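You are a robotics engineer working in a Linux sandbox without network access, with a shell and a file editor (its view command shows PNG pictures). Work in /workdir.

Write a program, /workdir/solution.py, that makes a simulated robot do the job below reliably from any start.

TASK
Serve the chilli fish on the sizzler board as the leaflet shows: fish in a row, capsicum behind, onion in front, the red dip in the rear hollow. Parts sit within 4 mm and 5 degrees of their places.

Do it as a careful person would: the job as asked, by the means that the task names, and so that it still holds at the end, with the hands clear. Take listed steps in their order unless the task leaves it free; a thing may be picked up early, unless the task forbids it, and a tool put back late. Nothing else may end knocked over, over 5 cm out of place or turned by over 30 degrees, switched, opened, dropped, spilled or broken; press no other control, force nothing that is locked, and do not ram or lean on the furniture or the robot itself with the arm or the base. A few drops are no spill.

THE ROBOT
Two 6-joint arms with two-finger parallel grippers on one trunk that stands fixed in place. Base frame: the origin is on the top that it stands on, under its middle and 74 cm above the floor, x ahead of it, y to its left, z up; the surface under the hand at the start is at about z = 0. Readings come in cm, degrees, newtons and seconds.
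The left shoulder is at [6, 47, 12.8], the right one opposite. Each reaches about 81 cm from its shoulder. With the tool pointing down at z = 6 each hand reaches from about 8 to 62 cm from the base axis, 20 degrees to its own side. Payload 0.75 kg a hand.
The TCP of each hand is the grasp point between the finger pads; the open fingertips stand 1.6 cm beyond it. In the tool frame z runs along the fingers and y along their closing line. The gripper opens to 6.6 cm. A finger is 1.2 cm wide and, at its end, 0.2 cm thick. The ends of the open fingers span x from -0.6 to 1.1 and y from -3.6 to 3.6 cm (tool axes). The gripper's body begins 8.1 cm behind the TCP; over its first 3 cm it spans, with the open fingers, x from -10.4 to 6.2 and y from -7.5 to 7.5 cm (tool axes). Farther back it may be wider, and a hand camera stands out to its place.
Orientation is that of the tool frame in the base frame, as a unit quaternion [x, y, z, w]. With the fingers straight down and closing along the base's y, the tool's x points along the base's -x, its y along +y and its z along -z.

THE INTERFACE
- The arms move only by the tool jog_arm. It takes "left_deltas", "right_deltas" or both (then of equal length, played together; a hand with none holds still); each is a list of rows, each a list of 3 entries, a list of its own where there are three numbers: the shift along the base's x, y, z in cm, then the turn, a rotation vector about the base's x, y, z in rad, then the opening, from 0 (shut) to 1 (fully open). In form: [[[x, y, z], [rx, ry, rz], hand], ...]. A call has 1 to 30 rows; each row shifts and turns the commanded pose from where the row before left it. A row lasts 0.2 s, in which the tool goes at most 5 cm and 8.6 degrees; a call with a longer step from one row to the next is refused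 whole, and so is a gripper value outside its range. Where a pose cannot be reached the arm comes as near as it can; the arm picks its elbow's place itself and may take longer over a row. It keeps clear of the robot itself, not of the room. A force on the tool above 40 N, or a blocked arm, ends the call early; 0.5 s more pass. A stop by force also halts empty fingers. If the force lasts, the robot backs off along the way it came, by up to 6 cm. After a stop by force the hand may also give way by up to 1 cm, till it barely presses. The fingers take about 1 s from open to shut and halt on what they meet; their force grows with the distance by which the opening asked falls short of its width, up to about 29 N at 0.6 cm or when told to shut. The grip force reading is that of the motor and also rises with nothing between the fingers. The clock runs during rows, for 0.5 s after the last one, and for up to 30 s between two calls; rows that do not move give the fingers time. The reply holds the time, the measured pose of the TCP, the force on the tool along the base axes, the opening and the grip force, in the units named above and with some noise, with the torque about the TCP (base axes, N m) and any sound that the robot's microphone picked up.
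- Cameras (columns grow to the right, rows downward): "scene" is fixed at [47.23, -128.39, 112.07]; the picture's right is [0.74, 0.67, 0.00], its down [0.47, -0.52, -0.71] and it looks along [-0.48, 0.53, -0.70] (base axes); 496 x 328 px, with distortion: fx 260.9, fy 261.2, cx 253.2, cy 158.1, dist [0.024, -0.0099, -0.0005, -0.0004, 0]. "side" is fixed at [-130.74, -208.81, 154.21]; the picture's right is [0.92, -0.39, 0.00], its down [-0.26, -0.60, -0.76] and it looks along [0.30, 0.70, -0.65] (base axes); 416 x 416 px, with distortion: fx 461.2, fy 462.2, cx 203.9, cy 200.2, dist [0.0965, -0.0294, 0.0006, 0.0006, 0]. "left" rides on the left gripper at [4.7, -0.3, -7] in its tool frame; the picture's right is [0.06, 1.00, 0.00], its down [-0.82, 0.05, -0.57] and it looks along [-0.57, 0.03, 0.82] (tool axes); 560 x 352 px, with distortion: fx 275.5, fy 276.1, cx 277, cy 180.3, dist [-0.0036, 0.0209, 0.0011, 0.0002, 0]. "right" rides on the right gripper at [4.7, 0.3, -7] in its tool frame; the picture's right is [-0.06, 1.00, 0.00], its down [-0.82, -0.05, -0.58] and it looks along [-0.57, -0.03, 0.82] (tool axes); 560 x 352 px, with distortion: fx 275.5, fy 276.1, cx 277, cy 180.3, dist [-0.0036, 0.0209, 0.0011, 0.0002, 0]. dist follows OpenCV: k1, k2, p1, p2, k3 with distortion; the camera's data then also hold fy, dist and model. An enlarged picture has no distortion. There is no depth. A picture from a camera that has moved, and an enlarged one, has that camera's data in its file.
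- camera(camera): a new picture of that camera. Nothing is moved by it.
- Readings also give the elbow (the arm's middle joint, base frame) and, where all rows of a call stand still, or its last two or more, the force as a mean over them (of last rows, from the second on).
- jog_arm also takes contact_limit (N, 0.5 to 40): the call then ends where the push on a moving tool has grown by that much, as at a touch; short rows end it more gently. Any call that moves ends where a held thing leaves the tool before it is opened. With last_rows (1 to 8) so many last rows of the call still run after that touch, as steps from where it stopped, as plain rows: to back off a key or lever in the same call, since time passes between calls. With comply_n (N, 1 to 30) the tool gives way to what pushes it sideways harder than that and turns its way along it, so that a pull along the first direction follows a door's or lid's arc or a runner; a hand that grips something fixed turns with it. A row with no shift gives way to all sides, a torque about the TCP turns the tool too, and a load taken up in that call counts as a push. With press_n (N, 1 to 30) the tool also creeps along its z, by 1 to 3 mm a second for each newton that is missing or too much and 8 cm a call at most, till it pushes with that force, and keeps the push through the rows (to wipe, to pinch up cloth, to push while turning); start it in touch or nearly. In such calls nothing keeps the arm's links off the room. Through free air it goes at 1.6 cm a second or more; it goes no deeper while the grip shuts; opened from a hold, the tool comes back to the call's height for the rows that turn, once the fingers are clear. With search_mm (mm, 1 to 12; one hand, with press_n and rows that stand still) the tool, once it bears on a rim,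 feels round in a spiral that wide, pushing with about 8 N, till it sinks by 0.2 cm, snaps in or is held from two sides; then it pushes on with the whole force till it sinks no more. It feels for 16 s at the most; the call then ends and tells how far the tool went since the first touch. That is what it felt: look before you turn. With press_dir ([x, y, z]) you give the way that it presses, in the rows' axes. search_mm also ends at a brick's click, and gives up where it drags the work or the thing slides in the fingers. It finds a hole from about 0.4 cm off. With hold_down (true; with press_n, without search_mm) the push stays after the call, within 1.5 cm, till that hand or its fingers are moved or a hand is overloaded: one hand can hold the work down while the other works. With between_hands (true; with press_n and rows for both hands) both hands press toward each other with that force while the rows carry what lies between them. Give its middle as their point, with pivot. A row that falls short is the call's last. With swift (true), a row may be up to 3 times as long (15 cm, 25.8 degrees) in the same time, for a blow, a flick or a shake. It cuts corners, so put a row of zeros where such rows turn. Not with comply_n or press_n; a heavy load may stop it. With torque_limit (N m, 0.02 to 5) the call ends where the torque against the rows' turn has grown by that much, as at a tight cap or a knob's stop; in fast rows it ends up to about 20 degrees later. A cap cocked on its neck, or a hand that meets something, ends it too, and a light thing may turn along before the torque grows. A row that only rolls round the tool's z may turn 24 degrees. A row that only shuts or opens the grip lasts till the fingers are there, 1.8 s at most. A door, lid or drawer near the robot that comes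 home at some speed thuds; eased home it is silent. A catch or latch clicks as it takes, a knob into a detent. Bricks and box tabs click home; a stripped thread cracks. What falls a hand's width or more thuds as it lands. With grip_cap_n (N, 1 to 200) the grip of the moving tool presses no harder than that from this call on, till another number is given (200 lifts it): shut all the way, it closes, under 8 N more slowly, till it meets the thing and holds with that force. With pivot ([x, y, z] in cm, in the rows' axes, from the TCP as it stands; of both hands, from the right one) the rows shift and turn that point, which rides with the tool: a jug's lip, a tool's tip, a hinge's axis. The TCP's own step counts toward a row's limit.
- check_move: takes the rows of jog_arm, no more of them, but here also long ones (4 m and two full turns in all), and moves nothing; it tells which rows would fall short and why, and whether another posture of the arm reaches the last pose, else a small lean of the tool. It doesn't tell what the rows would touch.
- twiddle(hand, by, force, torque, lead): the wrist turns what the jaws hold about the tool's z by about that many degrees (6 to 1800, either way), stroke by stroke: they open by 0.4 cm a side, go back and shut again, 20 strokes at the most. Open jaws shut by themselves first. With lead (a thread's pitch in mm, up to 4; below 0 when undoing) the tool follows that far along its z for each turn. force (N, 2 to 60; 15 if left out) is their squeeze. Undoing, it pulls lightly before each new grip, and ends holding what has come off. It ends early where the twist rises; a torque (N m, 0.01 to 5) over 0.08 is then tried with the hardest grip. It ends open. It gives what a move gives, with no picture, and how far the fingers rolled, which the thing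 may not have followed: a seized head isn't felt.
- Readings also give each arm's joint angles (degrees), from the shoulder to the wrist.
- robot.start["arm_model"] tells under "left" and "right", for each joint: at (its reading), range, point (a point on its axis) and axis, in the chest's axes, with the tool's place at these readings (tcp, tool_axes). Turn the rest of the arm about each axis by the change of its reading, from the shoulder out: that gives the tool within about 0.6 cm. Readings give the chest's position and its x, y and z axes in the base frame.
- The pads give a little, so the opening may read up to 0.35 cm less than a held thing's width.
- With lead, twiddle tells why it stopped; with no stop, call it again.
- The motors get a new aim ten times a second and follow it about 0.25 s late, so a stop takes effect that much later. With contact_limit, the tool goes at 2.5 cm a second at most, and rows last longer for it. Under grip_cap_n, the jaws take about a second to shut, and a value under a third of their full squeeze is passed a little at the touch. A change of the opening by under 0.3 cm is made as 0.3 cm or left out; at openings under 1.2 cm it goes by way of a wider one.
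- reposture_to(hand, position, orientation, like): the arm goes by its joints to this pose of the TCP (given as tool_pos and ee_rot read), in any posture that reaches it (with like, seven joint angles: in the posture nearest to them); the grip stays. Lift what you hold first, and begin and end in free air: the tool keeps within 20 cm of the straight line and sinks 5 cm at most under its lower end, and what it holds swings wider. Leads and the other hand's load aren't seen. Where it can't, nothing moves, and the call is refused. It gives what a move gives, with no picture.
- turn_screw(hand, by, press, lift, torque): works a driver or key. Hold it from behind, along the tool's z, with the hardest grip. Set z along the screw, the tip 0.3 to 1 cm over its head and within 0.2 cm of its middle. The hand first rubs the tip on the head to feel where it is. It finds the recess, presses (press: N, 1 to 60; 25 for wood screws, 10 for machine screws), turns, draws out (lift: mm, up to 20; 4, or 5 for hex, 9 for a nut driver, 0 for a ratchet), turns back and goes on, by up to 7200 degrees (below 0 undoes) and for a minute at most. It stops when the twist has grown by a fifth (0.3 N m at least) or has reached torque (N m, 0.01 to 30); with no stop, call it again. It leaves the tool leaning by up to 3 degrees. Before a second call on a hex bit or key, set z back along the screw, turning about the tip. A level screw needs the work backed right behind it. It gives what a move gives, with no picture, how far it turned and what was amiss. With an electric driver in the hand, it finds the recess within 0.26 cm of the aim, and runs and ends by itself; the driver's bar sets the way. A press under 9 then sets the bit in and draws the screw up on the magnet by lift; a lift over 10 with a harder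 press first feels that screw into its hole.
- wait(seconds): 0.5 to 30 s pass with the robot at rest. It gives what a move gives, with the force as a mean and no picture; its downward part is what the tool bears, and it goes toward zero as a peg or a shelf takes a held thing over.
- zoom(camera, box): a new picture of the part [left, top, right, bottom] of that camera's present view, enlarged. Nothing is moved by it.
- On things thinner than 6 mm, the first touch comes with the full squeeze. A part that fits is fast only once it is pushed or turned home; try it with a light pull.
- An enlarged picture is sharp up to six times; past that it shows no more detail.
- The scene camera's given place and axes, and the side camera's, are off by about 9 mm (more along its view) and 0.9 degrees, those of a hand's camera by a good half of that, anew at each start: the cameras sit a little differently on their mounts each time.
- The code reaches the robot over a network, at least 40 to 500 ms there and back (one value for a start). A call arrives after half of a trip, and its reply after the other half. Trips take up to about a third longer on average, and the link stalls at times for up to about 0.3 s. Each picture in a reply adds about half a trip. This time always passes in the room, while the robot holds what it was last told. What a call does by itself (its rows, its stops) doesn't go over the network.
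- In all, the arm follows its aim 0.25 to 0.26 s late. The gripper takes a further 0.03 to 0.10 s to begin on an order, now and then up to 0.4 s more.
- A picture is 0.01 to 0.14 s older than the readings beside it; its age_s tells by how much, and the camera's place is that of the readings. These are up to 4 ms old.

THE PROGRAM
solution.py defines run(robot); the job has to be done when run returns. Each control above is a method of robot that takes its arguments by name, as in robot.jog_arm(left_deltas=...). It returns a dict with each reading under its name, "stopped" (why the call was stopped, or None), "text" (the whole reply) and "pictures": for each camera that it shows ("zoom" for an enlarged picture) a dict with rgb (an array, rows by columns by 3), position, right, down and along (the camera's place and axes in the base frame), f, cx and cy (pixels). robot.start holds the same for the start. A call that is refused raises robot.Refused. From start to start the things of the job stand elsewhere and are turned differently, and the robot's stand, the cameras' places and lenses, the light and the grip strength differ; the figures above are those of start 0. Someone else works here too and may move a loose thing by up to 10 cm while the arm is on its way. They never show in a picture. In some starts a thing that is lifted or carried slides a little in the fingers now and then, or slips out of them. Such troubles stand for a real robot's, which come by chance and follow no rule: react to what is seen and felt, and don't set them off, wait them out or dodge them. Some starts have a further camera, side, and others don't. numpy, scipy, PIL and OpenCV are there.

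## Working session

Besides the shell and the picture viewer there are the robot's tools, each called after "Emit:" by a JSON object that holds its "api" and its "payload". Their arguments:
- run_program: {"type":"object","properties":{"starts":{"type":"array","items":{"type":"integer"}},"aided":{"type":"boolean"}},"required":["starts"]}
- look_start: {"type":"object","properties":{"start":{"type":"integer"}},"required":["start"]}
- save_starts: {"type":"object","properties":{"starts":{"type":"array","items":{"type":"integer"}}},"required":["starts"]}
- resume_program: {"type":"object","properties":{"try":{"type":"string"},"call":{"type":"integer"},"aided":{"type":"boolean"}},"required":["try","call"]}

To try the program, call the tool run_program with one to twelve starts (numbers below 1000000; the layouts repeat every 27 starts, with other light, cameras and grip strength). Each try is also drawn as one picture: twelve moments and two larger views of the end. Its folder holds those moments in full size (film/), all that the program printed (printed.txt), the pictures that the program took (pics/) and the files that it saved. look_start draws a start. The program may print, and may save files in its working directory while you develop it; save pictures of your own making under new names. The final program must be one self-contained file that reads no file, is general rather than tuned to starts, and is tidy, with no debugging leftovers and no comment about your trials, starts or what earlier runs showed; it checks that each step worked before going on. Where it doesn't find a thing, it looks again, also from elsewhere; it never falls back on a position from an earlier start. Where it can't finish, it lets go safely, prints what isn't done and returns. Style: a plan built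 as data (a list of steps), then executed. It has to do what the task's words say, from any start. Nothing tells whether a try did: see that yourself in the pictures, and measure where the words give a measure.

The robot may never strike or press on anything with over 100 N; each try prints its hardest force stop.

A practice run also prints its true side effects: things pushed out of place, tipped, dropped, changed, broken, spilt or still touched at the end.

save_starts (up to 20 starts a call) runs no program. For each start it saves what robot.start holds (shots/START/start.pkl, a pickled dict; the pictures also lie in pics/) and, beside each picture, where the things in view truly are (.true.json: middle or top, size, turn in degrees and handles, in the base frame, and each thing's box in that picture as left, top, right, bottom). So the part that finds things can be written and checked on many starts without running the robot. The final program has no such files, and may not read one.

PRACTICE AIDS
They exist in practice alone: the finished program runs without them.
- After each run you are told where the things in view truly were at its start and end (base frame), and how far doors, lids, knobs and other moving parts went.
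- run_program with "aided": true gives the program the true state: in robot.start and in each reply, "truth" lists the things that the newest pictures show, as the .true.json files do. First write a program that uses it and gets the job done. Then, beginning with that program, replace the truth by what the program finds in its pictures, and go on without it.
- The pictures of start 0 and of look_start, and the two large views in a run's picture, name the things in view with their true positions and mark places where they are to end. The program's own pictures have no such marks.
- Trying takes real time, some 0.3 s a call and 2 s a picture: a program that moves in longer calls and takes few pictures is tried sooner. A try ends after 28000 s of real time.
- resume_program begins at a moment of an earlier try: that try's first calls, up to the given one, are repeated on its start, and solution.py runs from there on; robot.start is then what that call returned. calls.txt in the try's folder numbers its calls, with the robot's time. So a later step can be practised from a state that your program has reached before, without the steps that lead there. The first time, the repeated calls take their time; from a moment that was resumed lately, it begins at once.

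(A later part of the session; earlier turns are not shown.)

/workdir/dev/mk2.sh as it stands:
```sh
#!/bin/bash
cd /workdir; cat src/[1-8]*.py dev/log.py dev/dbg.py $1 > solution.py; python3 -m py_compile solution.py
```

```bash
cd /workdir && cat src/70_work.py
```

```text
# ------------------------------------------------------------------ the work

# Places for the hands, as x, y to the hand's own side, yaw toward that side, and lean.
PARK = (26, 40, 0, 0)
SURVEYS = [[(43, 14, 0, 0), (28, 6, 0, -18), (25, 26, 0, -18), (37, 34, 0, -18), (43, 54, 0, -18), (28, 54, 0, -18)],
           [(32, 58, 0, -12), (34, 46, 70, -6), (34, 42, -70, -6), (32, 24, -90, -6), (30, 8, -90, -6), (30, 6, 0, -6)]]
# Where the hands look at the board from, as x, y to the hand's own side and z, to calibrate the joints.
BOARD_LOOKS = [(-4, 36, 14), (2, 28, 24), (10, 24, 16), (0, 10, 14), (-14, 6, 13), (-12, 18, 25), (-18, 24, 13)]
# A step is given up after so many moves; each trouble counts as three.
PATIENCE = 30


def close(first, second):
    """Whether two poses are only a small correction apart."""
    return apart(first, second) < 1.5 and twist(first, second) < 20


def slide_of(tool):
    """The way up that runs along the fingers' faces."""
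    return unit(UP - tool[2, 1] * tool[:3, 1])


class Load:
    """A thing in hand. Its hold is its pose in the tool frame, and its origin where it was taken from."""

    def __init__(self, arm, thing, grip, shape):
        self.arm, self.thing, self.grip, self.shape, self.origin = arm, thing, grip, shape, thing.frame
        self.hold = self.first_hold = inverse(arm.pose) @ thing.frame

    def cloud(self):
        return place(self.hold, self.thing.kind.cloud)

    def swung(self, frame, angle):
        """A pose turned about the pinch, the way that the thing's weight pulls."""
        pinch = self.grip.pinch
        sag = unit(np.cross(place(frame, self.thing.kind.cloud.mean(0)) - place(frame, pinch), -UP))
        return shifted(frame @ pose(pinch), np.r_[0, 0, 0, sag * np.radians(angle)]) @ pose(-pinch)

    def space(self):
        """The points in the tool frame that the thing fills, as it lies now and as it would if it sagged."""
        sagged = self.first_hold @ self.swung(np.eye(4), self.thing.kind.sway)
        return np.vstack([self.cloud(), place(sagged, self.thing.kind.cloud)])

    def guesses(self, tool):
        """Poses that the thing may have now: as it was taken, as last seen, slid down, or swung about the pinch."""
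        frame = tool @ self.hold
        swung = [self.swung(frame, angle) for angle in (7, 14, -7, 21, -14, 28, -21, 35)]
        guesses = [tool @ self.first_hold, frame, moved(frame, -0.6 * slide_of(tool)), *swung]
        return guesses[1:] if self.thing.kind.bears else guesses

    def measure(self, view):
        """Takes up how the thing lies between the fingers."""
        kind = self.thing.kind
        if self.arm.gap < max(self.grip.width - 1.2, 0.15):
            raise Trouble("the %s has left the fingers" % kind.name)
        sigma = ((0.1, 0.1, 0.1, 0.08, 0.08, 0.03) if kind.bears else
                 (0.2, 0.2, 0.2, 0.04, 0.04, 0.04 if kind.turns == 1 else 0.001))
        found = best((fit(self.shape, [view], guess, sigma, 0.7, (), self.grip.pinch)
                      for guess in self.guesses(view.tool)), 0.92 if kind.bears else 0.75)
        note("   feel", "%.2f %d %.2f" % found[1:], offset(view.tool @ self.first_hold @ pose(self.grip.pinch), found.frame @ pose(self.grip.pinch)) * [1, 1, 1, 57, 57, 57], "tilt %.1f gap %.2f" % (tilt_of(found.frame), self.arm.gap), truly(view, self.thing, found.frame))  #DBG
        if found.share > 0.4:
            self.hold = inverse(view.tool) @ found.frame
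        elif len(self.shape.outline(view, found.frame)[0]) > 14:
            raise Trouble("the %s does not lie in the fingers as it should" % kind.name)
        self.thing.frame = view.tool @ self.hold

    def held(self):
        return self.arm.gap > 0.2 and "left the tool" not in (self.arm.reply["stopped"] or "")

    def setting(self, frame):
        """The tool pose that sets the thing down at a pose, and how much higher it first touches."""
        kind, held = self.thing.kind, self.grip.tool @ self.hold
        level = levelled(held, self.grip.pinch)
        if kind.turns > 1:
            return frame @ pose(-level[:3, 3]) @ self.grip.tool, 0.0
        tool = frame @ inverse(level) @ self.grip.tool
        return tool, place(frame, kind.cloud)[:, 2].min() - place(tool, self.cloud())[:, 2].min()


class Waiter:
    """Serves things with both arms, one arm at a time."""

    def __init__(self, robot, plan):
        self.arms = [Arm(robot, side) for side in ("left", "right")]
        self.plan, self.scene, self.load = plan, None, None
        self.served = {}                        # the steps that are done, each with its thing
        self.passed = set()                     # the steps that have been done at some time
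        self.spent = collections.Counter()      # the moves and troubles of each step
        self.aim = np.eye(4)                    # the tool pose last tried
        self.mishaps = []                       # the tool poses at which something went wrong
        self.troubles = {}                      # what last went wrong in each step

    # Looking round.

    def stand(self, arm, x, y, yaw, lean):
        arm.drift = np.eye(4)
        goal = tool_pose((x, arm.sign * y, 23), arm.sign * yaw, lean)
        if self.scene is None:
            arm.glide(goal, 3.0)
        else:
            self.travel(arm, goal)

    def park(self, arm):
        if apart(arm.pose, flat(PARK[0], arm.sign * PARK[1])) > 3:
            self.stand(arm, *PARK)

    def sweep(self, places):
        views = []
        for arm in self.arms:
            self.take_over(arm)
            for spot in places:
                self.stand(arm, *spot)
                arm.open()
                views.append(arm.look())
        return views

    def calibrate(self):
        """Finds how the cameras sit and how far the joints' readings are off. Gives the views taken."""
        for arm in self.arms:
            arm.bias = np.zeros(6)
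        views = self.sweep(SURVEYS[0])
        for arm in self.arms:
            share = calibrate_mount(arm, [view for view in views if view.arm is arm])
            note("mount", arm.side, "%.2f" % share)  #DBG
            if share < 0.6:
                raise Trouble("the %s camera does not show the fingers as it should" % arm.side)
        for view in views:
            view.update()
        board, score = Overhead(views, "is wood", 2.0).find(36.6, 22, range(-180, 0, 3), 1)[0]
        if score < 0.3:
            raise Trouble("the board is not to be seen")
        for arm in self.arms[::-1]:
            self.take_over(arm)
            for x, y, z in BOARD_LOOKS:
                spot, target = place(flat(*board[:3, 3]), [(x, arm.sign * y, z), (0, arm.sign * 4, 2)])
                toward = target - spot
                lean = np.clip(np.degrees(np.arctan2(np.hypot(*toward[:2]) + 4, 7 - toward[2])) - 28, -12, 15)
                goal = arm.drawn_in(tool_pose(spot, np.degrees(np.arctan2(toward[1], toward[0])), lean))
                if arm.strain(moved(goal, -0.5 * UP)) <= 1 or arm.strain(goal) <= 1:
                    arm.glide(goal, 3.0)
                    views.append(arm.look())
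        board, shares = calibrate_joints(views, board)
        note("board", board[:2, 3], yaw_of(board), np.array(shares), *(np.degrees(arm.bias) for arm in self.arms))  #DBG
        if np.percentile(shares, 35) < 0.55:
            raise Trouble("the views of the board do not agree")
        return views

    def survey(self):
        """Takes in the whole scene anew; looks again from elsewhere if something is missing."""
        views = self.sweep(SURVEYS[0]) if self.scene else self.calibrate()
        before, self.scene = self.scene, Scene(views, self.scene)
        if self.scene.missing():
            self.scene = Scene(views + self.sweep(SURVEYS[1]), before, tumbled=True)
        note("SURVEY, missing", self.scene.missing())  #DBG
        self.served = {step: thing for step in self.served if self.scene.all(step.on)
                       for thing in self.scene.all(step.what) if self.error(step, thing.frame) < 1.6 * step.lenience}

    def align(self, view, bearer, spot):
        """Aligns a view with a bearer round a spot; a served dish helps with the board. Gives the doubt."""
        for dish in self.scene.all("dish"):
            if bearer.kind.name == "board" and dish in self.served.values():
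                self.scene.align(view, dish, spot)
        return self.scene.align(view, bearer, spot)

    def anchor(self, view, thing, seen, height):
        """Corrects the arm's drift so that a thing is seen where it is known to be, and measures those round it."""
        spot = place(thing.frame, thing.kind.middle)
        view.arm.drift = moved(view.arm.drift, (spot - place(seen, thing.kind.middle)) * [1, 1, height])
        view.update()
        for other in self.scene.things:
            if other not in (thing, *self.served.values()) and not other.kind.bears and other.outside(spot) < 6:
                near = self.scene.sight(other, view, reach=0.4)
                if near.share > 0.6:
                    other.frame = self.scene.standing(other.kind, near.frame)

    def measure(self, view, thing):
        """Finds where a thing stands. The doubt of the fit that it gives includes that about the thing's bearer."""
        bearer = self.scene.bearer_of(thing)
        doubt = self.align(view, bearer, place(thing.frame, thing.kind.middle))
        found = self.scene.sight(thing, view, 0.68)
        note("   measure", thing.kind.name, "%.2f %d %.2f" % found[1:], found.frame[:3, 3], "%.1f" % yaw_of(found.frame), truly(view, thing, found.frame))  #DBG
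        on_tray = bearer.kind.name == "tray"
        if found.share > 0.55:
            thing.frame = self.scene.standing(thing.kind, found.frame)
            self.anchor(view, thing, found.frame, on_tray or np.isinf(doubt))
        return found._replace(doubt=0.0 if on_tray else min(max(found.doubt, doubt), 1.0))

    def home(self, arm, thing, enough):
        """Finds where the hand is against a thing that it is about to take. Gives the view."""
        kind, view, bearer = thing.kind, arm.look(), self.scene.bearer_of(thing)
        spot = place(thing.frame, kind.middle)
        aligned = bearer.kind.name != "tray" and self.align(view, bearer, spot) < np.inf
        found = self.scene.sight(thing, view, enough)
        note("   home", kind.name, "%.2f %d %.2f" % found[1:], found.frame[:3, 3], "%.1f" % yaw_of(found.frame), truly(view, thing, found.frame))  #DBG
        if found.share > 0.45:
            if twist(found.frame, thing.frame) > 3 and found.count >= 22:
                thing.frame = flat(*spot, yaw_of(found.frame)) @ pose(-kind.middle)
            self.anchor(view, thing, found.frame, not aligned)
        elif found.count >= 22:
            raise Trouble("the %s is not where it was" % kind.name)
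        return view

    def viewpoint(self, thing, tried):
        """An arm and a tool pose for a steep view of a thing, unlike those tried."""
        length, width, _ = np.ptp(thing.kind.cloud, axis=0)
        spot = place(thing.frame, thing.kind.cloud.mean(0) * [1, 1, 0] + UP)
        back, choices = (12 + 0.6 * length) * np.array([-0.3, 0, 0.95]), []
        for arm in self.arms:
            for yaw in range(0, 360, 15):
                for lean in (-16, -8, 0, 10, 20, 30):
                    tool = tool_pose(spot, yaw, lean) @ pose(-arm.mount[:3, 3] - back)
                    way = np.linalg.norm(offset(arm.pose, tool) * [1, 1, 1, 10, 10, 10])
                    endwise = (length - width) / 4 * abs(np.cos(np.radians(yaw - yaw_of(thing.frame))))
                    cost = 2 * arm.strain(tool) + abs(lean + 14) / 15 + way / 25 + endwise
                    choices.append((cost + shunned(tool, self.mishaps + tried, 4), arm, tool))
        cost, arm, tool = min(choices, key=lambda choice: choice[0])
        if np.isinf(cost):
            raise Trouble("the %s is out of reach" % thing.kind.name)
        return arm, tool

    def inspect(self, thing, marginal=lambda frame: False):
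        """Brings a hand's camera over a thing and measures it. Gives the last view.

        While that leaves doubt, or marginal holds for the pose found, it looks from elsewhere too.
        """
        tried, frames, weights, upright = [], [], [], not thing.kind.lies
        while len(tried) < 3:
            arm, self.aim = self.viewpoint(thing, tried)
            tried.append(self.aim)
            view = self.look_from(arm, self.aim)
            found = self.measure(view, thing)
            upright = upright or found.share > (0.78 if thing.kind.turns == 1 else 0.86)
            if not upright and (found.share < 0.55 or len(tried) == 2):
                beside = [self.look_from(arm, self.aim @ pose((0, y, 0))) for y in (3.8, -3.8)]
                self.scene.examine(thing, [view, *beside])
                if not thing.upright():
                    return view
                frames, weights, upright = [], [], True
            elif found.share > 0.55:
                frames.append(thing.frame)
                weights.append(min(found.share / 0.7, 1) ** 8 / (found.doubt ** 2 + 0.05 ** 2))
                steps = [offset(thing.frame, frame) for frame in frames]
                thing.frame = shifted(thing.frame, np.average(steps, 0, weights))
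                if upright and sum(weights) > 95 and found.share > 0.66 and not marginal(thing.frame):
                    break
        if not frames:
            raise Trouble("the %s is not where it was" % thing.kind.name)
        return view

    # Moving.

    def take_over(self, arm):
        for other in self.arms:
            if other is not arm:
                self.park(other)

    def travel(self, arm, goal, step=2.5):
        """Takes the hand and what it holds to a pose, or as near above it as keeps them clear of everything."""
        points, margin = hand_cloud(arm.gap, arm.gap), 1.5
        if self.load:
            points, margin = np.vstack([points, self.load.space()]), 1.0
        relief = self.scene.relief(self.load and self.load.thing)
        tools = arm.way(goal, step)
        lifts = []
        for tool in tools:
            spots = place(arm.drawn_in(moved(tool, 3 * UP)), points) - 3 * UP
            lifts.append(max((relief.top(spots, 1.2) + margin - spots[:, 2]).max(), 0))
        lifts = ndimage.maximum_filter1d(lifts, 3)
        if lifts[0] > 0.3:
            arm.glide(moved(tools[0], lifts[0] * UP), 1.5)
        if apart(arm.pose, goal) > 9:
            arm.drift = np.eye(4)
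        tools = [arm.drawn_in(moved(tool, lift * UP)) for tool, lift in zip(tools, lifts)]
        arm.follow(tools[1:])
        if arm.miss(tools[-1]) > 0.8:
            arm.go(tools[-1], within=0.8)

    def look_from(self, arm, tool):
        self.take_over(arm)
        self.travel(arm, tool)
        arm.open()
        return arm.look()

    def grasp(self, arm, thing, grip):
        """Closes the fingers on a thing. Gives it as a load."""
        kind = thing.kind
        self.aim = thing.frame @ grip.tool
        self.take_over(arm)
        self.travel(arm, self.aim @ pose((0, 0, -6)))
        self.home(arm, thing, 0.68)
        relief = self.scene.relief(thing)
        room = room_for(kind, thing.frame, grip, relief)
        if room is None:
            raise Trouble("there is no room for the fingers at the %s" % kind.name)
        arm.set_gap(opening(grip, room))
        hand = place(thing.frame @ grip.tool, hand_cloud(opening(grip, room), grip.width))
        low = np.clip((relief.top(hand) + 0.1 - hand[:, 2]).max(), 0, kind.brush)
        high = max(kind.cloud[:, 2].max() + 0.5 - place(grip.tool, TIP)[2], 1.5)
        slide = slide_of(self.aim)
        for height, step in ((high, 1.5), (low + 0.35, 0.6)):
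            arm.go(moved(thing.frame @ grip.tool, height * slide), step, 0.12, 2)
            view = self.home(arm, thing, 0.45)
        shape = kind.shape if kind.bears else Trace(kind.shape, view, thing.frame, self.scene.in_front(thing))
        self.aim = moved(thing.frame @ grip.tool, low * slide)
        arm.go(self.aim, 0.3, 0.15, 4, press=kind.force + 3)
        note("  at", room, offset(arm.pose, self.aim), arm.force)  #DBG
        if arm.pose[2, 3] - self.aim[2, 3] > (0.15 if arm.force[2] > 12 else 0.3):
            raise Trouble("the fingers do not get down beside the %s" % kind.name)
        arm.set_gap(0, grip_cap_n=kind.force)
        note("  shut", arm.gap, grip.width, arm.reply[arm.side + "_finger_force"])  #DBG
        if not max(grip.width - 0.75, 0.2) < arm.gap < grip.width + 0.2:
            raise Trouble("the fingers did not close on the %s as they should" % kind.name)
        return Load(arm, thing, grip, shape)

    def nudge(self, load, frame):
        """Slides a thing to a pose without lifting it, so that what it bears stays in place."""
        arm, thing = load.arm, load.thing
        for _ in range(3):
            load.measure(arm.look())
            if apart(thing.frame, frame) < 0.06 and twist(thing.frame, frame) < 0.4:
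                break
            shift = frame @ inverse(flat(*thing.frame[:2, 3], frame[2, 3], yaw_of(thing.frame)))
            note("  nudge", offset(arm.pose, shift @ arm.pose) * [1, 1, 1, 57, 57, 57], arm.force)  #DBG
            arm.go(shift @ arm.pose, 0.2, 0.06, 2)
        self.withdraw(load, frame)

    def lift(self, load):
        self.load, arm = load, load.arm
        lever = np.linalg.norm(load.thing.kind.cloud - load.grip.pinch, axis=1).max()
        arm.go(arm.drawn_in(moved(arm.pose, (0.8 + 0.3 * lever) * UP)), 0.8)
        load.measure(arm.look())

    def aim_load(self, station):
        """Looks at the thing in hand and at where it is to go. Gives its setting."""
        load, frame, view = self.load, station.frame, self.load.arm.look()
        load.measure(view)
        if not close(load.origin, frame):
            self.align(view, station.bearer, place(frame, load.grip.pinch * [1, 1, 0]))
        note("  put", offset(load.arm.pose, load.setting(frame)[0]) * [1, 1, 1, 57, 57, 57], "%.2f" % load.setting(frame)[1])  #DBG
        return load.setting(frame)

    def put(self, station):
        """Sets down the thing in hand. It is let go high enough that the fingers do not drag what is under them."""
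        arm, thing, grip, frame = self.load.arm, self.load.thing, self.load.grip, station.frame
        kind, self.aim = thing.kind, frame @ grip.tool
        self.travel(arm, self.load.setting(frame)[0])
        tool, touch = self.aim_load(station)
        arm.go(arm.drawn_in(moved(tool, max(arm.pose[2, 3] - tool[2, 3], touch + 1) * UP)), 1.0, 0.15, 2)
        tool, touch = self.aim_load(station)
        arm.go(arm.drawn_in(moved(tool, (touch + 0.9) * UP)), 0.8, 0.1, 2)
        tool, touch = self.aim_load(station)
        hover = 0.4 if station.bearer.kind.name == "dish" else 0.7
        arm.go(arm.drawn_in(moved(tool, (touch + hover) * UP)), 0.3, 0.07, 3)
        hand = place(tool, hand_cloud(arm.gap + 1, arm.gap))
        drop = np.clip((self.scene.relief(thing).top(hand) + 0.45 - hand[:, 2]).max(), kind.drop, 0.25)
        for rub in kind.rubs:
            arm.follow(arm.way(moved(tool, frame[:3, :2] @ rub + drop * UP), 0.25)[1:], 3)
            note("  rub", offset(arm.pose, tool) * [1, 1, 1, 57, 57, 57], arm.force)  #DBG
        arm.go(moved(tool, drop * UP), 0.3, 0.15, 1)
        note("  set", offset(arm.pose, tool) * [1, 1, 1, 57, 57, 57], arm.force, "drop %.2f" % drop)  #DBG
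        self.withdraw(self.load, frame)

    def withdraw(self, load, frame):
        """Opens the fingers as far as there is room, and lifts them off a thing that stands at a pose."""
        arm = load.arm
        room = room_for(load.thing.kind, frame, load.grip, self.scene.relief(load.thing)) or ROOMS[-1]
        arm.set_gap(max(opening(load.grip, room), arm.gap + 0.6))
        self.release(load.thing, frame)
        arm.glide(moved(arm.pose, 2.8 * slide_of(arm.pose)), 0.6)

    def release(self, thing, frame):
        """Takes note that a thing has been let go at a pose."""
        if not thing.upright():
            spot, thing.kind = place(frame, thing.kind.middle), KINDS[thing.kind.name]
            frame = self.scene.standing(thing.kind, flat(*spot, yaw_of(frame)))
        thing.frame, self.load = frame, None

    def put_back(self):
        """Lowers the thing in hand to where it came from or, failing that, where it is. Gives its pose."""
        load, arm = self.load, self.load.arm
        with contextlib.suppress(Trouble):
            tool, touch = load.setting(load.origin)
            self.travel(arm, tool)
            arm.go(moved(tool, (touch / 2 + 0.2) * UP), 0.5, 0.3, 1)
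            return load.origin
        frame = levelled(arm.pose @ load.hold, load.grip.pinch)
        frame[2, 3] = self.scene.relief(load.thing).top(place(frame, load.thing.kind.cloud)).max()
        if load.held():
            with contextlib.suppress(Trouble):
                arm.glide(moved(load.setting(frame)[0], 0.3 * UP), 0.5)
        return frame

    def let_go(self):
        """After trouble: sets down what is still held, and lifts the hands clear."""
        if load := self.load:
            self.release(load.thing, self.put_back() if load.held() else load.origin)
            load.arm.set_gap(max(load.arm.gap + 0.6, load.grip.width + 0.5))
        for arm in self.arms:
            if arm.pose[2, 3] < 15:
                arm.set_gap(max(arm.grip * FULL_GAP, arm.gap + 0.6 * (arm.grip == 0)))
                arm.glide(moved(arm.pose, 5 * slide_of(arm.pose)), 1.0)

    # Serving.

    def places(self, step):
        """A step's place by its bearer as that stands, and by the board."""
        bearers = [self.scene.one(step.on).frame, self.scene.one("board").frame @ flat(*DISH_SEAT)]
        return [frame @ flat(*step.seat) for frame in bearers[:1 + (step.on == "dish")]]

    def goal(self, step):
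        places = self.places(step)
        return Station(self.scene.one(step.on), shifted(places[0], offset(places[0], places[-1]) / 2), 0.0)

    def error(self, step, frame):
        """How far a pose is off a step's place, as a multiple of what the step allows."""
        twists = [twist(frame, goal) * (KINDS[step.what].turns == 1) for goal in self.places(step)]
        return max(max(apart(frame, goal) for goal in self.places(step)) / step.shift, max(twists) / step.twist)

    def choose(self, step):
        """The thing for a step: the one at its place, or else one that has strayed, or the easiest to bring."""
        goal, things = self.goal(step), self.scene.all(step.what)
        loose = [thing for thing in things if thing not in self.served.values()]
        places = [self.goal(other).frame for other in self.plan if other.what == step.what and other is not step]
        spare = [thing for thing in loose if all(apart(thing.frame, frame) > 1.5 for frame in places)]
        if not spare:
            raise Trouble("no %s is to be seen" % step.what)
        near = min(spare, key=lambda thing: apart(thing.frame, goal.frame))
        if len(spare) == 1 or self.scene.bearer_of(near).kind.name == "dish":
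            return near
        return min(spare, key=lambda thing: first_leg(self.scene, self.arms, thing, goal, self.mishaps).cost
                   + apart(thing.frame, goal.frame) / 50)

    def check_neighbours(self, view, thing):
        """Takes back the steps whose things, next to one just set down, look as if they had been pushed."""
        for step, other in list(self.served.items()):
            if other is not thing and not other.kind.bears and other.outside(thing.frame[:3, 3]) < 5:
                near = self.scene.sight(other, view)
                if near.count > 25 and (near.share < 0.5 or self.error(step, near.frame) > 1.5):
                    note("UNSERVE", step.what, near.share, self.error(step, near.frame))  #DBG
                    del self.served[step]

    def move(self, thing, station):
        """Takes a thing one leg of the way to a station, or with none to a rest. Gives that leg."""
        leg = first_leg(self.scene, self.arms, thing, station, self.mishaps)
        if np.isinf(leg.cost):
            raise Trouble("there is no way to move the %s" % thing.kind.name)
        note("LEG", leg.arm.side, leg.grip.pinch, leg.grip.width, "tip %.2f lean %d" % (place(leg.grip.tool, TIP)[2], np.degrees(np.arcsin(leg.grip.tool[2, 0]))), "cost %.1f" % leg.cost, leg.start[:2, 3], "->", leg.end.frame[:3, 3], "%d" % yaw_of(leg.end.frame), "tilt %d" % tilt_of(leg.end.frame))  #DBG
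        thing.frame = leg.start
        load = self.grasp(leg.arm, thing, leg.grip)
        if thing.kind.bears and close(leg.start, leg.end.frame):
            self.nudge(load, leg.end.frame)
        else:
            self.lift(load)
            self.put(leg.end)
        return leg

    def make_way(self, step, thing):
        """Takes to a rest whatever has strayed onto the place where a step's thing is to go."""
        goal = self.goal(step)
        footprint = place(goal.frame, 0.9 * KINDS[step.what].cloud)

        def in_the_way(other):
            return self.scene.bearer_of(other) is goal.bearer and Relief([other.levels()]).top(footprint).any()

        for other in self.scene.things:
            if other is not thing and not other.kind.bears and in_the_way(other):
                self.inspect(other)
                if in_the_way(other):
                    note("IN THE WAY", other.kind.name)  #DBG
                    self.served = {done: served for done, served in self.served.items() if served is not other}
                    self.move(other, None)

    def serve(self, step):
        """Brings a thing to its place and checks it there. The more often it has been moved, the more is let pass."""
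        thing = self.choose(step)
        for moves in itertools.count():
            limit = step.lenience if step in self.passed and not moves else np.interp(moves, (2, 6), (1, step.lenience))
            view = self.inspect(thing, lambda frame: min(limit, 1.05) < self.error(step, frame) < limit + 0.5)
            note("CHECK", step.what, moves, "%.2f %.1f" % (apart(thing.frame, self.goal(step).frame), wrap(yaw_of(thing.frame) - yaw_of(self.goal(step).frame))), "t=%d" % max(arm.reply["t"] for arm in self.arms), verdict(step))  #DBG
            if thing.upright() and self.error(step, thing.frame) < limit:
                self.served[step] = thing
                self.passed.add(step)
                self.spent[step] = min(self.spent[step], PATIENCE - 6)
                if moves:
                    self.check_neighbours(view, thing)
                return
            self.spent[step] += 1
            if self.spent[step] > PATIENCE:
                raise Trouble("the %s cannot be brought to its place" % step.what)
            self.make_way(step, thing)
            leg = self.move(thing, self.goal(step))
            if thing.kind.bears and not close(leg.start, leg.end.frame):
                self.survey()
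                thing = self.choose(step)

    def next_step(self, urgent):
        """The first step that is neither done nor given up; none if the first of all has been given up."""
        steps = [step for step in urgent + self.plan if step not in self.served and self.spent[step] < PATIENCE]
        return steps[0] if steps and self.spent[self.plan[0]] < PATIENCE else None

    def go_through(self):
        """Does or checks each step of the plan in its order.

        After trouble it looks round and goes on from there, first of all with what may have been dropped.
        """
        self.served, unsure, urgent = {}, self.scene is None, []
        while step := self.next_step(urgent):
            try:
                if unsure:
                    self.let_go()
                    self.survey()
                else:
                    self.serve(step)
                    urgent = []
                unsure = False
            except Trouble as trouble:
                note("TROUBLE", step.what, trouble)  #DBG
                self.spent[step] += 3
                self.mishaps.append(self.aim)
                self.troubles[step], unsure = trouble, True
                urgent = [step] if self.load else urgent

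    def work(self):
        """Goes through the plan till a whole round finds everything in its place."""
        spent = None
        while spent != self.spent:
            spent = self.spent.copy()
            note("ROUND")  #DBG
            self.go_through()

    def leave(self):
        self.let_go()
        for arm in self.arms:
            self.park(arm)
```

```bash
cd /workdir && cat > dev/final.sh <<'EOF'
#!/bin/bash
cd /workdir; cat src/[1-8]*.py | grep -v "#DBG" > solution.py; python3 -m py_compile solution.py
EOF
chmod +x dev/final.sh; dev/final.sh; wc -l solution.py; awk 'length>120{print FILENAME": "FNR": "length}' solution.py; python3 -m pyflakes solution.py 2>&1 | head; grep -nE "note\(|truly|verdict|truth|open\(.*['\"]" solution.py; sed -n 1,330p solution.py
```

```text
1978 solution.py
solution.py: 274: 124
solution.py: 336: 121
solution.py: 957: 121
solution.py: 978: 123
solution.py: 1095: 122
solution.py: 1097: 122
solution.py: 1311: 121
solution.py: 1315: 123
solution.py: 1377: 123
python3.13: No module named pyflakes
import collections
import contextlib
import copy
import itertools

import cv2
import numpy as np
from scipy import ndimage
from scipy.spatial.transform import Rotation


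# ------------------------------------------------------------------ geometry
# Poses are 4 x 4 matrices in cm; yaws are in degrees.

UP = np.array([0.0, 0.0, 1.0])
DOWN = np.diag([-1.0, 1.0, -1.0])


def turn(rotvec):
    return cv2.Rodrigues(np.asarray(rotvec, float))[0]


def rotvec_of(matrix):
    return Rotation.from_matrix(matrix[:3, :3]).as_rotvec()


def pose(position=(0, 0, 0), rotation=np.eye(3)):
    result = np.eye(4)
    result[:3, :3], result[:3, 3] = rotation, position
    return result


def flat(x=0.0, y=0.0, z=0.0, yaw=0.0):
    """The pose of something that stands level."""
    return pose((x, y, z), turn(UP * np.radians(yaw)))


def inverse(frame):
    return pose(-frame[:3, :3].T @ frame[:3, 3], frame[:3, :3].T)


def place(frame, points):
    return np.asarray(points, float) @ frame[:3, :3].T + frame[:3, 3]


def moved(frames, shift):
    result = np.array(frames)
    result[..., :3, 3] += shift
    return result


def offset(frame, goal):
    """Shift and rotation vector from one pose to another, along the base axes."""
    return np.r_[goal[:3, 3] - frame[:3, 3], cv2.Rodrigues(goal[:3, :3] @ frame[:3, :3].T)[0].ravel()]


def apart(first, second):
    """The level distance between two poses."""
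    return np.linalg.norm(first[:2, 3] - second[:2, 3])


def shifted(frame, step):
    """A pose moved by a shift and a rotation vector about its origin, both along the base axes."""
    return pose(frame[:3, 3] + step[:3], turn(step[3:]) @ frame[:3, :3])


def yaw_of(frame):
    return np.degrees(np.arctan2(frame[1, 0] - frame[0, 1], frame[0, 0] + frame[1, 1]))


def tilt_of(frame):
    return np.degrees(np.arccos(np.clip(frame[2, 2], -1, 1)))


def levelled(frame, pivot):
    """A pose set level by turning it about one of its points."""
    return flat(*place(frame, pivot), yaw_of(frame)) @ pose(-np.asarray(pivot, float))


def wrap(angle, period=360.0):
    return (angle + period / 2) % period - period / 2


def twist(first, second):
    """By how many degrees two poses are turned against each other."""
    return abs(wrap(yaw_of(first) - yaw_of(second)))


def unit(vectors):
    return vectors / (np.linalg.norm(vectors, axis=-1, keepdims=True) + 1e-12)


def at_height(points, z):
    return np.c_[points, np.zeros(len(points)) + z]


def tool_pose(position, yaw=0.0, lean=0.0):
    """Fingers down, the camera looking toward yaw; lean tips the fingers that way."""
    return pose(position, turn(UP * np.radians(yaw)) @ turn([0, -np.radians(lean), 0]) @ DOWN)


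# ------------------------------------------------------------------ the arms

JOINTS = [0, 1, 3, 4, 5, 6]
FULL_GAP = 6.6
FULL_SPAN = 59.3
FULL_TURN = 75.3
FULL_PITCH = 119.0
STILL = [[0, 0, 0], [0, 0, 0]]


class Trouble(Exception):
    """A step did not work; the message says why."""


def camera_pose(picture):
    axes = np.transpose([picture["right"], picture["down"], picture["along"]])
    return pose(picture["position"], Rotation.from_matrix(axes).as_matrix())


class Arm:
    """One arm. Its pose follows from the readings, the calibrated joint bias and the drift seen on the spot."""

    def __init__(self, robot, side):
        self.robot, self.side = robot, side
        self.sign = 1 if side == "left" else -1
        model = robot.start["arm_model"][side]
        chest = np.array(robot.start["chest position"], float)
        self.rest = np.radians(model["at"])[JOINTS]
        self.range = np.radians(model["range"])[JOINTS]
        self.points = np.array(model["point"])[JOINTS] + chest
        self.axes = unit(np.array(model["axis"], float)[JOINTS])
        self.tool = pose(model["tcp"] + chest, Rotation.from_matrix(np.transpose(model["tool_axes"])).as_matrix())
        self.shoulder = self.points[1]
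        self.upper, self.fore, self.hand = np.linalg.norm(
            np.diff([*self.points[[1, 2, 4]], self.tool[:3, 3]], axis=0), axis=1)
        self.bias = np.zeros(6)
        self.drift = np.eye(4)
        self.slack = np.zeros(6)
        self.grip = 1.0
        self.read(robot.start)
        self.given_mount = inverse(self.pose) @ camera_pose(robot.start["pictures"][side])
        self.mount = self.given_mount

    def forward(self, q):
        """The tool's pose, and a point and the axis of each joint."""
        frame, points, axes = np.eye(4), [], []
        for point, axis, angle in zip(self.points, self.axes, q - self.rest):
            points.append(frame[:3, :3] @ point + frame[:3, 3])
            axes.append(frame[:3, :3] @ axis)
            rotation = turn(axis * angle)
            frame = frame @ pose(point - rotation @ point, rotation)
        return frame @ self.tool, np.array(points), np.array(axes)

    def solve(self, goal, q):
        """Joint angles for a pose, and whether they reach it within the joints' limits."""
        q = np.array(q, float)
        for _ in range(40):
            frame, points, axes = self.forward(q)
            error = offset(frame, goal) * [1, 1, 1, 20, 20, 20]
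            if np.abs(error).max() < 1e-3:
                break
            jacobian = np.vstack([np.cross(axes, frame[:3, 3] - points).T, 20 * axes.T])
            step = np.linalg.solve(jacobian.T @ jacobian + 0.05 * np.eye(6), jacobian.T @ error)
            q += step * min(1, 0.3 / np.abs(step).max())
        return q, np.minimum(q - self.range[:, 0], self.range[:, 1] - q).min() > 0.01 and np.abs(error).max() < 0.03

    def behind(self, tools, distance):
        """The point that lies so far up the hand, seen from the shoulder."""
        return tools[..., :3, 3] - distance * tools[..., :3, 2] - self.shoulder

    def wrist(self, tools):
        """For poses: how far the wrist is from the shoulder, and by how many degrees it is bent and rolled."""
        wrist = self.behind(tools, self.hand)
        span = np.linalg.norm(wrist, axis=-1, keepdims=True)
        bend = np.arccos(np.clip((span ** 2 + self.fore ** 2 - self.upper ** 2) / (2 * span * self.fore), -1, 1))
        slope = np.arcsin(wrist[..., 2:] / span) - bend
        forearm = np.concatenate([unit(wrist[..., :2]) * np.cos(slope), np.sin(slope)], -1)
        x, y, z = np.moveaxis((forearm[..., None] * tools[..., :3, :3]).sum(-2), -1, 0)
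        return span[..., 0], np.degrees(np.arccos(np.clip(z, -1, 1))), np.degrees(np.arctan2(-y, -x))

    def overturn(self, tools):
        """By how many degrees poses would turn the shoulder too far inward."""
        return -self.sign * self.bearing(tools, self.hand) - np.degrees(self.bias[0]) - FULL_TURN

    def strain(self, tools):
        """How near poses are to the edge of the reach: 0 well inside, 1 at the edge, infinite beyond."""
        span, pitch, roll = self.wrist(tools)
        near = 15.9 + 2.7 * np.minimum(1, 2 * np.abs(np.sin(np.radians(roll))))
        body = np.linalg.norm(self.behind(tools, 9)[..., :2], axis=-1)
        worst = 1 + np.max([(span - FULL_SPAN) / 5, (pitch - FULL_PITCH) / 14, (20 - pitch) / 15,
                            (np.abs(roll) - 160) / 20, (near - body) / 3, self.overturn(tools) / 8], axis=0)
        return np.where(worst > 1, np.inf, np.maximum(worst, 0) ** 2)

    def drawn_in(self, tool):
        """A pose moved toward the shoulder, away from it or round it till the arm reaches it. A load shortens it."""
        back = self.sign * np.radians(max(self.overturn(tool), 0)) * np.cross(UP, self.behind(tool, self.hand))
        steps = np.arange(-400, 201) / 20
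        tools = moved([tool] * len(steps), back + steps[:, None] * unit(self.behind(tool, 9) * [1, 1, 0]))
        span, pitch, _ = self.wrist(tools)
        body = np.linalg.norm(self.behind(tools, 9)[:, :2], axis=1)
        excess = [10 * (span + (self.grip == 0) - FULL_SPAN), 10 * (18.6 - body), 1.5 * (pitch - FULL_PITCH - 2)]
        return tools[(np.maximum(excess, 0).sum(0) + np.abs(steps)).argmin()]

    def bearing(self, tools, distance=0):
        x, y, _ = np.moveaxis(self.behind(tools, distance), -1, 0)
        return np.degrees(np.arctan2(y, x))

    def way(self, goal, step):
        """Poses along the straight way to a pose, turning the way round that the wrist can."""
        ends = self.pose, goal
        rough = [self.bearing(tool, self.hand) + self.wrist(tool)[2] for tool in ends]
        yaws = [yaw + wrap(yaw_of(tool @ pose(rotation=DOWN)) - yaw) for tool, yaw in zip(ends, rough)]
        leans = [rotvec_of(inverse(tool_pose(UP, yaw)) @ tool) for tool, yaw in zip(ends, yaws)]
        rolls = [yaw - self.bearing(tool) for tool, yaw in zip(ends, yaws)]
        spots = [tool[:3, 3] for tool in ends]
        angle = abs(yaws[1] - yaws[0]) + np.degrees(np.linalg.norm(leans[1] - leans[0]))
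        count = int(np.ceil(max(np.linalg.norm(spots[1] - spots[0]) / step, angle / min(6.0, 3 * step), 1)))
        tools = []
        for share in np.arange(count + 1) / count:
            spot, roll, lean = (a + share * (b - a) for a, b in (spots, rolls, leans))
            tools.append(tool_pose(spot, roll + self.bearing(pose(spot))) @ pose(rotation=turn(lean)))
        return tools

    def read(self, reply):
        side = self.side
        read = pose(reply[side + "_tool_pos"], Rotation.from_quat(reply[side + "_ee_rot"]).as_matrix())
        self.reading = self.solve(read, np.radians(reply[side + "_joint angles"])[JOINTS])[0]
        self.gap = reply[side + "_finger_gap"]
        self.force = np.array(reply[side + "_contact_force"])
        self.reply = reply

    @property
    def pose(self):
        return self.drift @ self.forward(self.reading + self.bias)[0]

    def send(self, rows, **options):
        reply = self.robot.jog_arm(**{self.side + "_deltas": rows}, **options)
        self.read(reply)
        return reply["stopped"]

    def dead_band(self, q):
        """By how much the command leads each joint in the middle of its dead band, and half that band's width."""
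        reach = np.hypot(*(self.forward(q)[1][4] - self.shoulder)[:2])
        return (np.radians([0, -0.1 - 0.025 * reach, -0.45, 0, 0, 0]),
                np.radians([0.09, 0.18 + 0.02 * reach, 0.31, 0.03, 0.06, 0.07]))

    def follow(self, tools, rest=1):
        """Passes through poses, leading each joint by its friction, then stands still for some rows."""
        before, slack, run, rows = self.reading, self.slack, np.zeros(6), []
        sag, band = self.dead_band(before)
        aim = self.forward(before + sag + slack * band)[0]
        for tool in tools:
            q, reached = self.solve(inverse(self.drift) @ tool, before + self.bias)
            if not reached:
                raise Trouble("a pose is out of the %s arm's reach" % self.side)
            q -= self.bias
            push = np.clip((q - before) / np.radians(0.08), -1, 1)
            slack = slack + np.abs(push) * (np.sign(push) - slack)
            run = np.where(run * push > -1e-9, run, 0) + q - before
            sag, band = self.dead_band(q)
            step = offset(aim, self.forward(q + sag + slack * band)[0])
            pieces = int(max(np.linalg.norm(step[:3]) / 4.8, np.linalg.norm(step[3:]) / 0.145)) + 1
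            rows += [[list(step[:3] / pieces), list(step[3:] / pieces), self.grip]] * pieces
            aim, before = shifted(aim, step), q
        rows += [STILL + [self.grip]] * rest
        for first in range(0, len(rows), 30):
            stopped = self.send(rows[first:first + 30])
            if stopped:
                self.slack = np.ones(6) * [0, 1, 1, 0, 0, 0]
                raise Trouble("the %s arm was stopped (%s)" % (self.side, stopped))
        excess = self.reading - before
        run = np.degrees(run + excess)
        self.slack = np.where((run * slack > 0.15) | (np.abs(run) > 1), np.sign(run), np.clip(slack - excess / band, -1, 1))

    def eased(self, goal):
        """A goal without a last small lift, which the shoulder's friction would spoil."""
        rise = goal[2, 3] - self.pose[2, 3]
        return moved(goal, -rise * UP) if 0 < rise < 0.3 else goal

    def miss(self, goal):
        return np.abs(offset(self.pose, self.eased(goal)) * [1, 1, 1, 6, 6, 6]).max()

    def go(self, goal, step=3.0, within=1.0, tries=3, press=np.inf):
        """Moves straight to a pose, by step cm a row, and tries again till it is within so many cm or presses down."""
        for _ in range(tries):
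            self.follow(self.way(self.eased(goal), step)[1:], 1 if within > 0.3 else 4)
            if self.miss(goal) < within or self.force[2] > press:
                break
        if self.miss(goal) > within + 1.2:
            raise Trouble("the %s hand does not get where it should" % self.side)

    def glide(self, goal, step):
        """Moves straight toward a pose, as far as the arm reaches."""
        self.follow([self.drawn_in(tool) for tool in self.way(goal, step)[1:]])

    def set_gap(self, gap, **options):
        self.grip = float(np.clip(gap / FULL_GAP, 0, 1))
        self.send([STILL + [self.grip]] * 3, **options)

    def open(self):
        if self.grip < 1:
            self.set_gap(FULL_GAP)

    def look(self):
        return View(self.robot.camera(camera=self.side)["pictures"][self.side], self)


# ------------------------------------------------------------------ pictures

# One shut finger in the tool frame: up its outer edge, the tip's corners, up its inner edge.
FINGER = np.array([[1.595, 1.715, -2.027], [0.916, 0.1, 1.473], [0.916, 0, 1.473],
                   [-0.073, 0, 1.473], [-2.318, 0.626, -4.527]])
KNUCKLE = np.array([[2.3, 0.15, -3.85], [2.3, 9.0, -3.85], [0.5, 9.0, -5.5], [0.5, 0.15, -5.5]])


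def finger_points(points, gap, side):
    return (points + [0, gap / 2, 0]) * [1, side, 1]


def ramp(values, low, high):
    return np.clip((values - low) / (high - low), 0, 1)


def sample(image, pixels, outside=None):
    options = {"mode": "nearest"} if outside is None else {"cval": outside}
    return ndimage.map_coordinates(image, [pixels[..., 1], pixels[..., 0]], np.float32, order=1, **options)


class View:
```

```bash
cd /workdir && cat src/80_plan.py; cat dev/log.py dev/dbg.py; ls runs | tail -20
```

```text
# ------------------------------------------------------------------ the plan

# What goes on what, its seat there (x, y, z, yaw), how many cm and degrees it may be off, and by what factor
# these grow once it has been passed or moved often.
Step = collections.namedtuple("Step", "what on seat shift twist lenience")

PLAN = [
    Step("dish", "board", DISH_SEAT, 0.17, 0.9, 1.7),
    *(Step("fish", "dish", (4.1 * slot, 0, 0.5, 90), 0.275, 3.0, 1.25) for slot in range(-2, 3)),
    *(Step("capsicum", "dish", (x, 4.1, 0.5, 0), 0.275, 3.0, 1.25) for x in (-4.5, 4.5)),
    *(Step("onion", "dish", (x, -4.1, 0.5, 0), 0.275, 3.0, 1.25) for x in (-4.5, 4.5)),
    *(Step(dip, "board", HOLLOWS[dip], 0.23, 3.0, 1.3) for dip in ("soy dip", "chilli dip")),
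    Step("spoon", "board", SPOON_SEAT, 0.25, 2.5, 1.25),
    Step("lime", "board", HOLLOWS["lime"], 0.19, 3.0, 1.45),
]


def run(robot):
    waiter = Waiter(robot, PLAN)
    for stage in (waiter.work, waiter.leave):
        try:
            stage()
        except (Trouble, robot.Refused) as trouble:
            print("Cannot go on:", trouble)
    for step in PLAN:
        if step not in waiter.served:
            reason = waiter.troubles.get(step, "it was not reached")
            print("Not done: %s on the %s at (%.1f, %.1f): %s" % (step.what, step.on, *step.seat[:2], reason))
import pickle, time
class Logged:
    def __init__(s,robot):
        s._r=robot;s.start=robot.start;s.Refused=robot.Refused;s.log=[];s.tag=None
        s._add('start',{},robot.start)
    def _add(s,n,kw,o):
        c={k:v for k,v in o.items() if k!='pictures'}
        c['pictures']={k:{a:b for a,b in p.items() if a!='rgb'} for k,p in o.get('pictures',{}).items()}
        s.log.append(dict(call=n,kw=kw,out=c,tag=s.tag))
    def __getattr__(s,n):
        f=getattr(s._r,n)
        def g(**kw):
            o=f(**kw);s._add(n,kw,o);return o
        return g
    def dump(s):
        pickle.dump(s.log,open('log.pkl','wb'))
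np.set_printoptions(precision=2,suppress=True,linewidth=200)
def note(*a):
    with open('notes.txt','a') as f: print(*[('%.2f'%x if isinstance(x,float) else x) for x in a],file=f)
def truly(view,thing,frame=None):
    """truth of the thing relative to the true board, against the belief relative to the believed board"""
    r=view.arm.robot;T=r.log[-1]['out'].get('truth')
    if not T: return ''
    for t in T:
        if 'board' in t['name']: r.board=t
    frame=thing.frame if frame is None else frame;kind=thing.kind
    C=[t for t in T if kind.name in t['name']]
    if not C or not r.board: return ''
    B=W[0].scene.one('board').frame;M=B@inverse(flat(*r.board['centre'][:2],0,r.board['yaw']))
    c=place(frame,[0,0,kind.cloud[:,2].max()/2]);t=min(C,key=lambda t:np.linalg.norm(place(M,t['centre'])-c))
    return 'TRUE-est %s yaw %.1f tilt %s pic %d'%(place(M,t['centre'])-c,wrap(t['yaw']+yaw_of(M)-yaw_of(frame)),t['tilt'],len(r.log)-1)
W=[]
_init=Waiter.__init__
def _i(s,*a): W.append(s);_init(s,*a)
Waiter.__init__=_i
_run=run
def run(robot):
    robot=Logged(robot);robot.board=None
    for t in robot.start.get('truth',[]):
        if 'board' in t['name']: robot.board=t
    try: _run(robot)
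    except Exception:
        import traceback;note('CRASH',traceback.format_exc());print('CRASH',traceback.format_exc()[-200:])
    finally: robot.dump()
FITS=[]
_fit=fit
def fit(shape,views,guess,sigma,reach=.5,others=(),pivot=(0,0,0)):
    r=_fit(shape,views,guess,sigma,reach,others,pivot)
    if len(views)==1:
        v=views[0];FITS.append(dict(i=len(v.arm.robot.log)-1,kind=([k for k in KINDS if shape.colour in (KINDS[k].shape.colour,"grey" if k=="spoon" else 0) and (KINDS[k].shape is shape or isinstance(shape,Trace))]+['fish'])[0],trace=(shape.points,shape.normals) if isinstance(shape,Trace) else None,guess=guess,sigma=sigma,reach=reach,others=[np.float32(cv2.convexHull(np.float32(v.project(o)))) for o in others if v.local(o)[:,2].mean()>2],pivot=pivot,found=tuple(r),frame=v.frame,tool=v.tool,mount=v.arm.mount))
    return r
_dump=Logged.dump
def _d(s): _dump(s);pickle.dump(FITS,open('fits.pkl','wb'))
Logged.dump=_d
_go=Arm.go
def _g(s,goal,*a,**k):
    try: _go(s,goal,*a,**k)
    except Trouble:
        note('GO FAILED',len(s.robot.log),offset(s.pose,goal)*[1,1,1,57,57,57],goal[:3,3],s.force,s.strain(goal),np.degrees(s.reading));raise
Arm.go=_g
def _true(name,near=None):
    for e in reversed(W[0].arms[0].robot.log):
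        C=[t for t in e['out'].get('truth') or [] if name in t['name'] and not(name=='spoon' and 0)]
        if near is not None: C=[t for t in C if np.hypot(*(np.array(t['centre'][:2])-near))<2]
        if C: return min(C,key=lambda t:0 if near is None else np.hypot(*(np.array(t['centre'][:2])-near)))
        if near is not None and e['call']=='camera' and W[0].arms[0].robot.log[-1] is e and not FINAL: return None
FINAL=[]
def verdict(step):
    b=_true(step.on)
    if not b: return ''
    G=flat(*b['centre'][:2],b['foot_top_z'][0],b['yaw'])@flat(*step.seat);t=_true(step.what,G[:2,3])
    if not t: return 'far'
    d=place(inverse(flat(*G[:3,3],b['yaw'])),[*t['centre'][:2],t['foot_top_z'][0]])
    return '(%.1f %.1f %.1f|%d|%d)'%(*d,wrap(t['yaw']-yaw_of(G))*(KINDS[step.what].turns==1),t['tilt'])
_run2=run
def run(robot):
    _run2(robot);FINAL.append(1)
    s=' '.join(st.what[:2]+verdict(st) for st in PLAN);note('FINAL',s,'t=%d'%max(a.reply['t'] for a in W[0].arms),'spent',sum(W[0].spent.values()),'cpu %d'%time.process_time())
024_start104
024_start83
024_start84
024_start86
024_start87
024_start90
024_start92
024_start93
024_start96
024_start98
025_start117
025_start144
025_start36
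025_start63
025_start90
026_start117
026_start144
026_start171
026_start198
026_start90
```

```bash
cd /workdir && dev/mk2.sh && tail -5 solution.py
```

```text
    return '(%.1f %.1f %.1f|%d|%d)'%(*d,wrap(t['yaw']-yaw_of(G))*(KINDS[step.what].turns==1),t['tilt'])
_run2=run
def run(robot):
    _run2(robot);FINAL.append(1)
    s=' '.join(st.what[:2]+verdict(st) for st in PLAN);note('FINAL',s,'t=%d'%max(a.reply['t'] for a in W[0].arms),'spent',sum(W[0].spent.values()),'cpu %d'%time.process_time())
```

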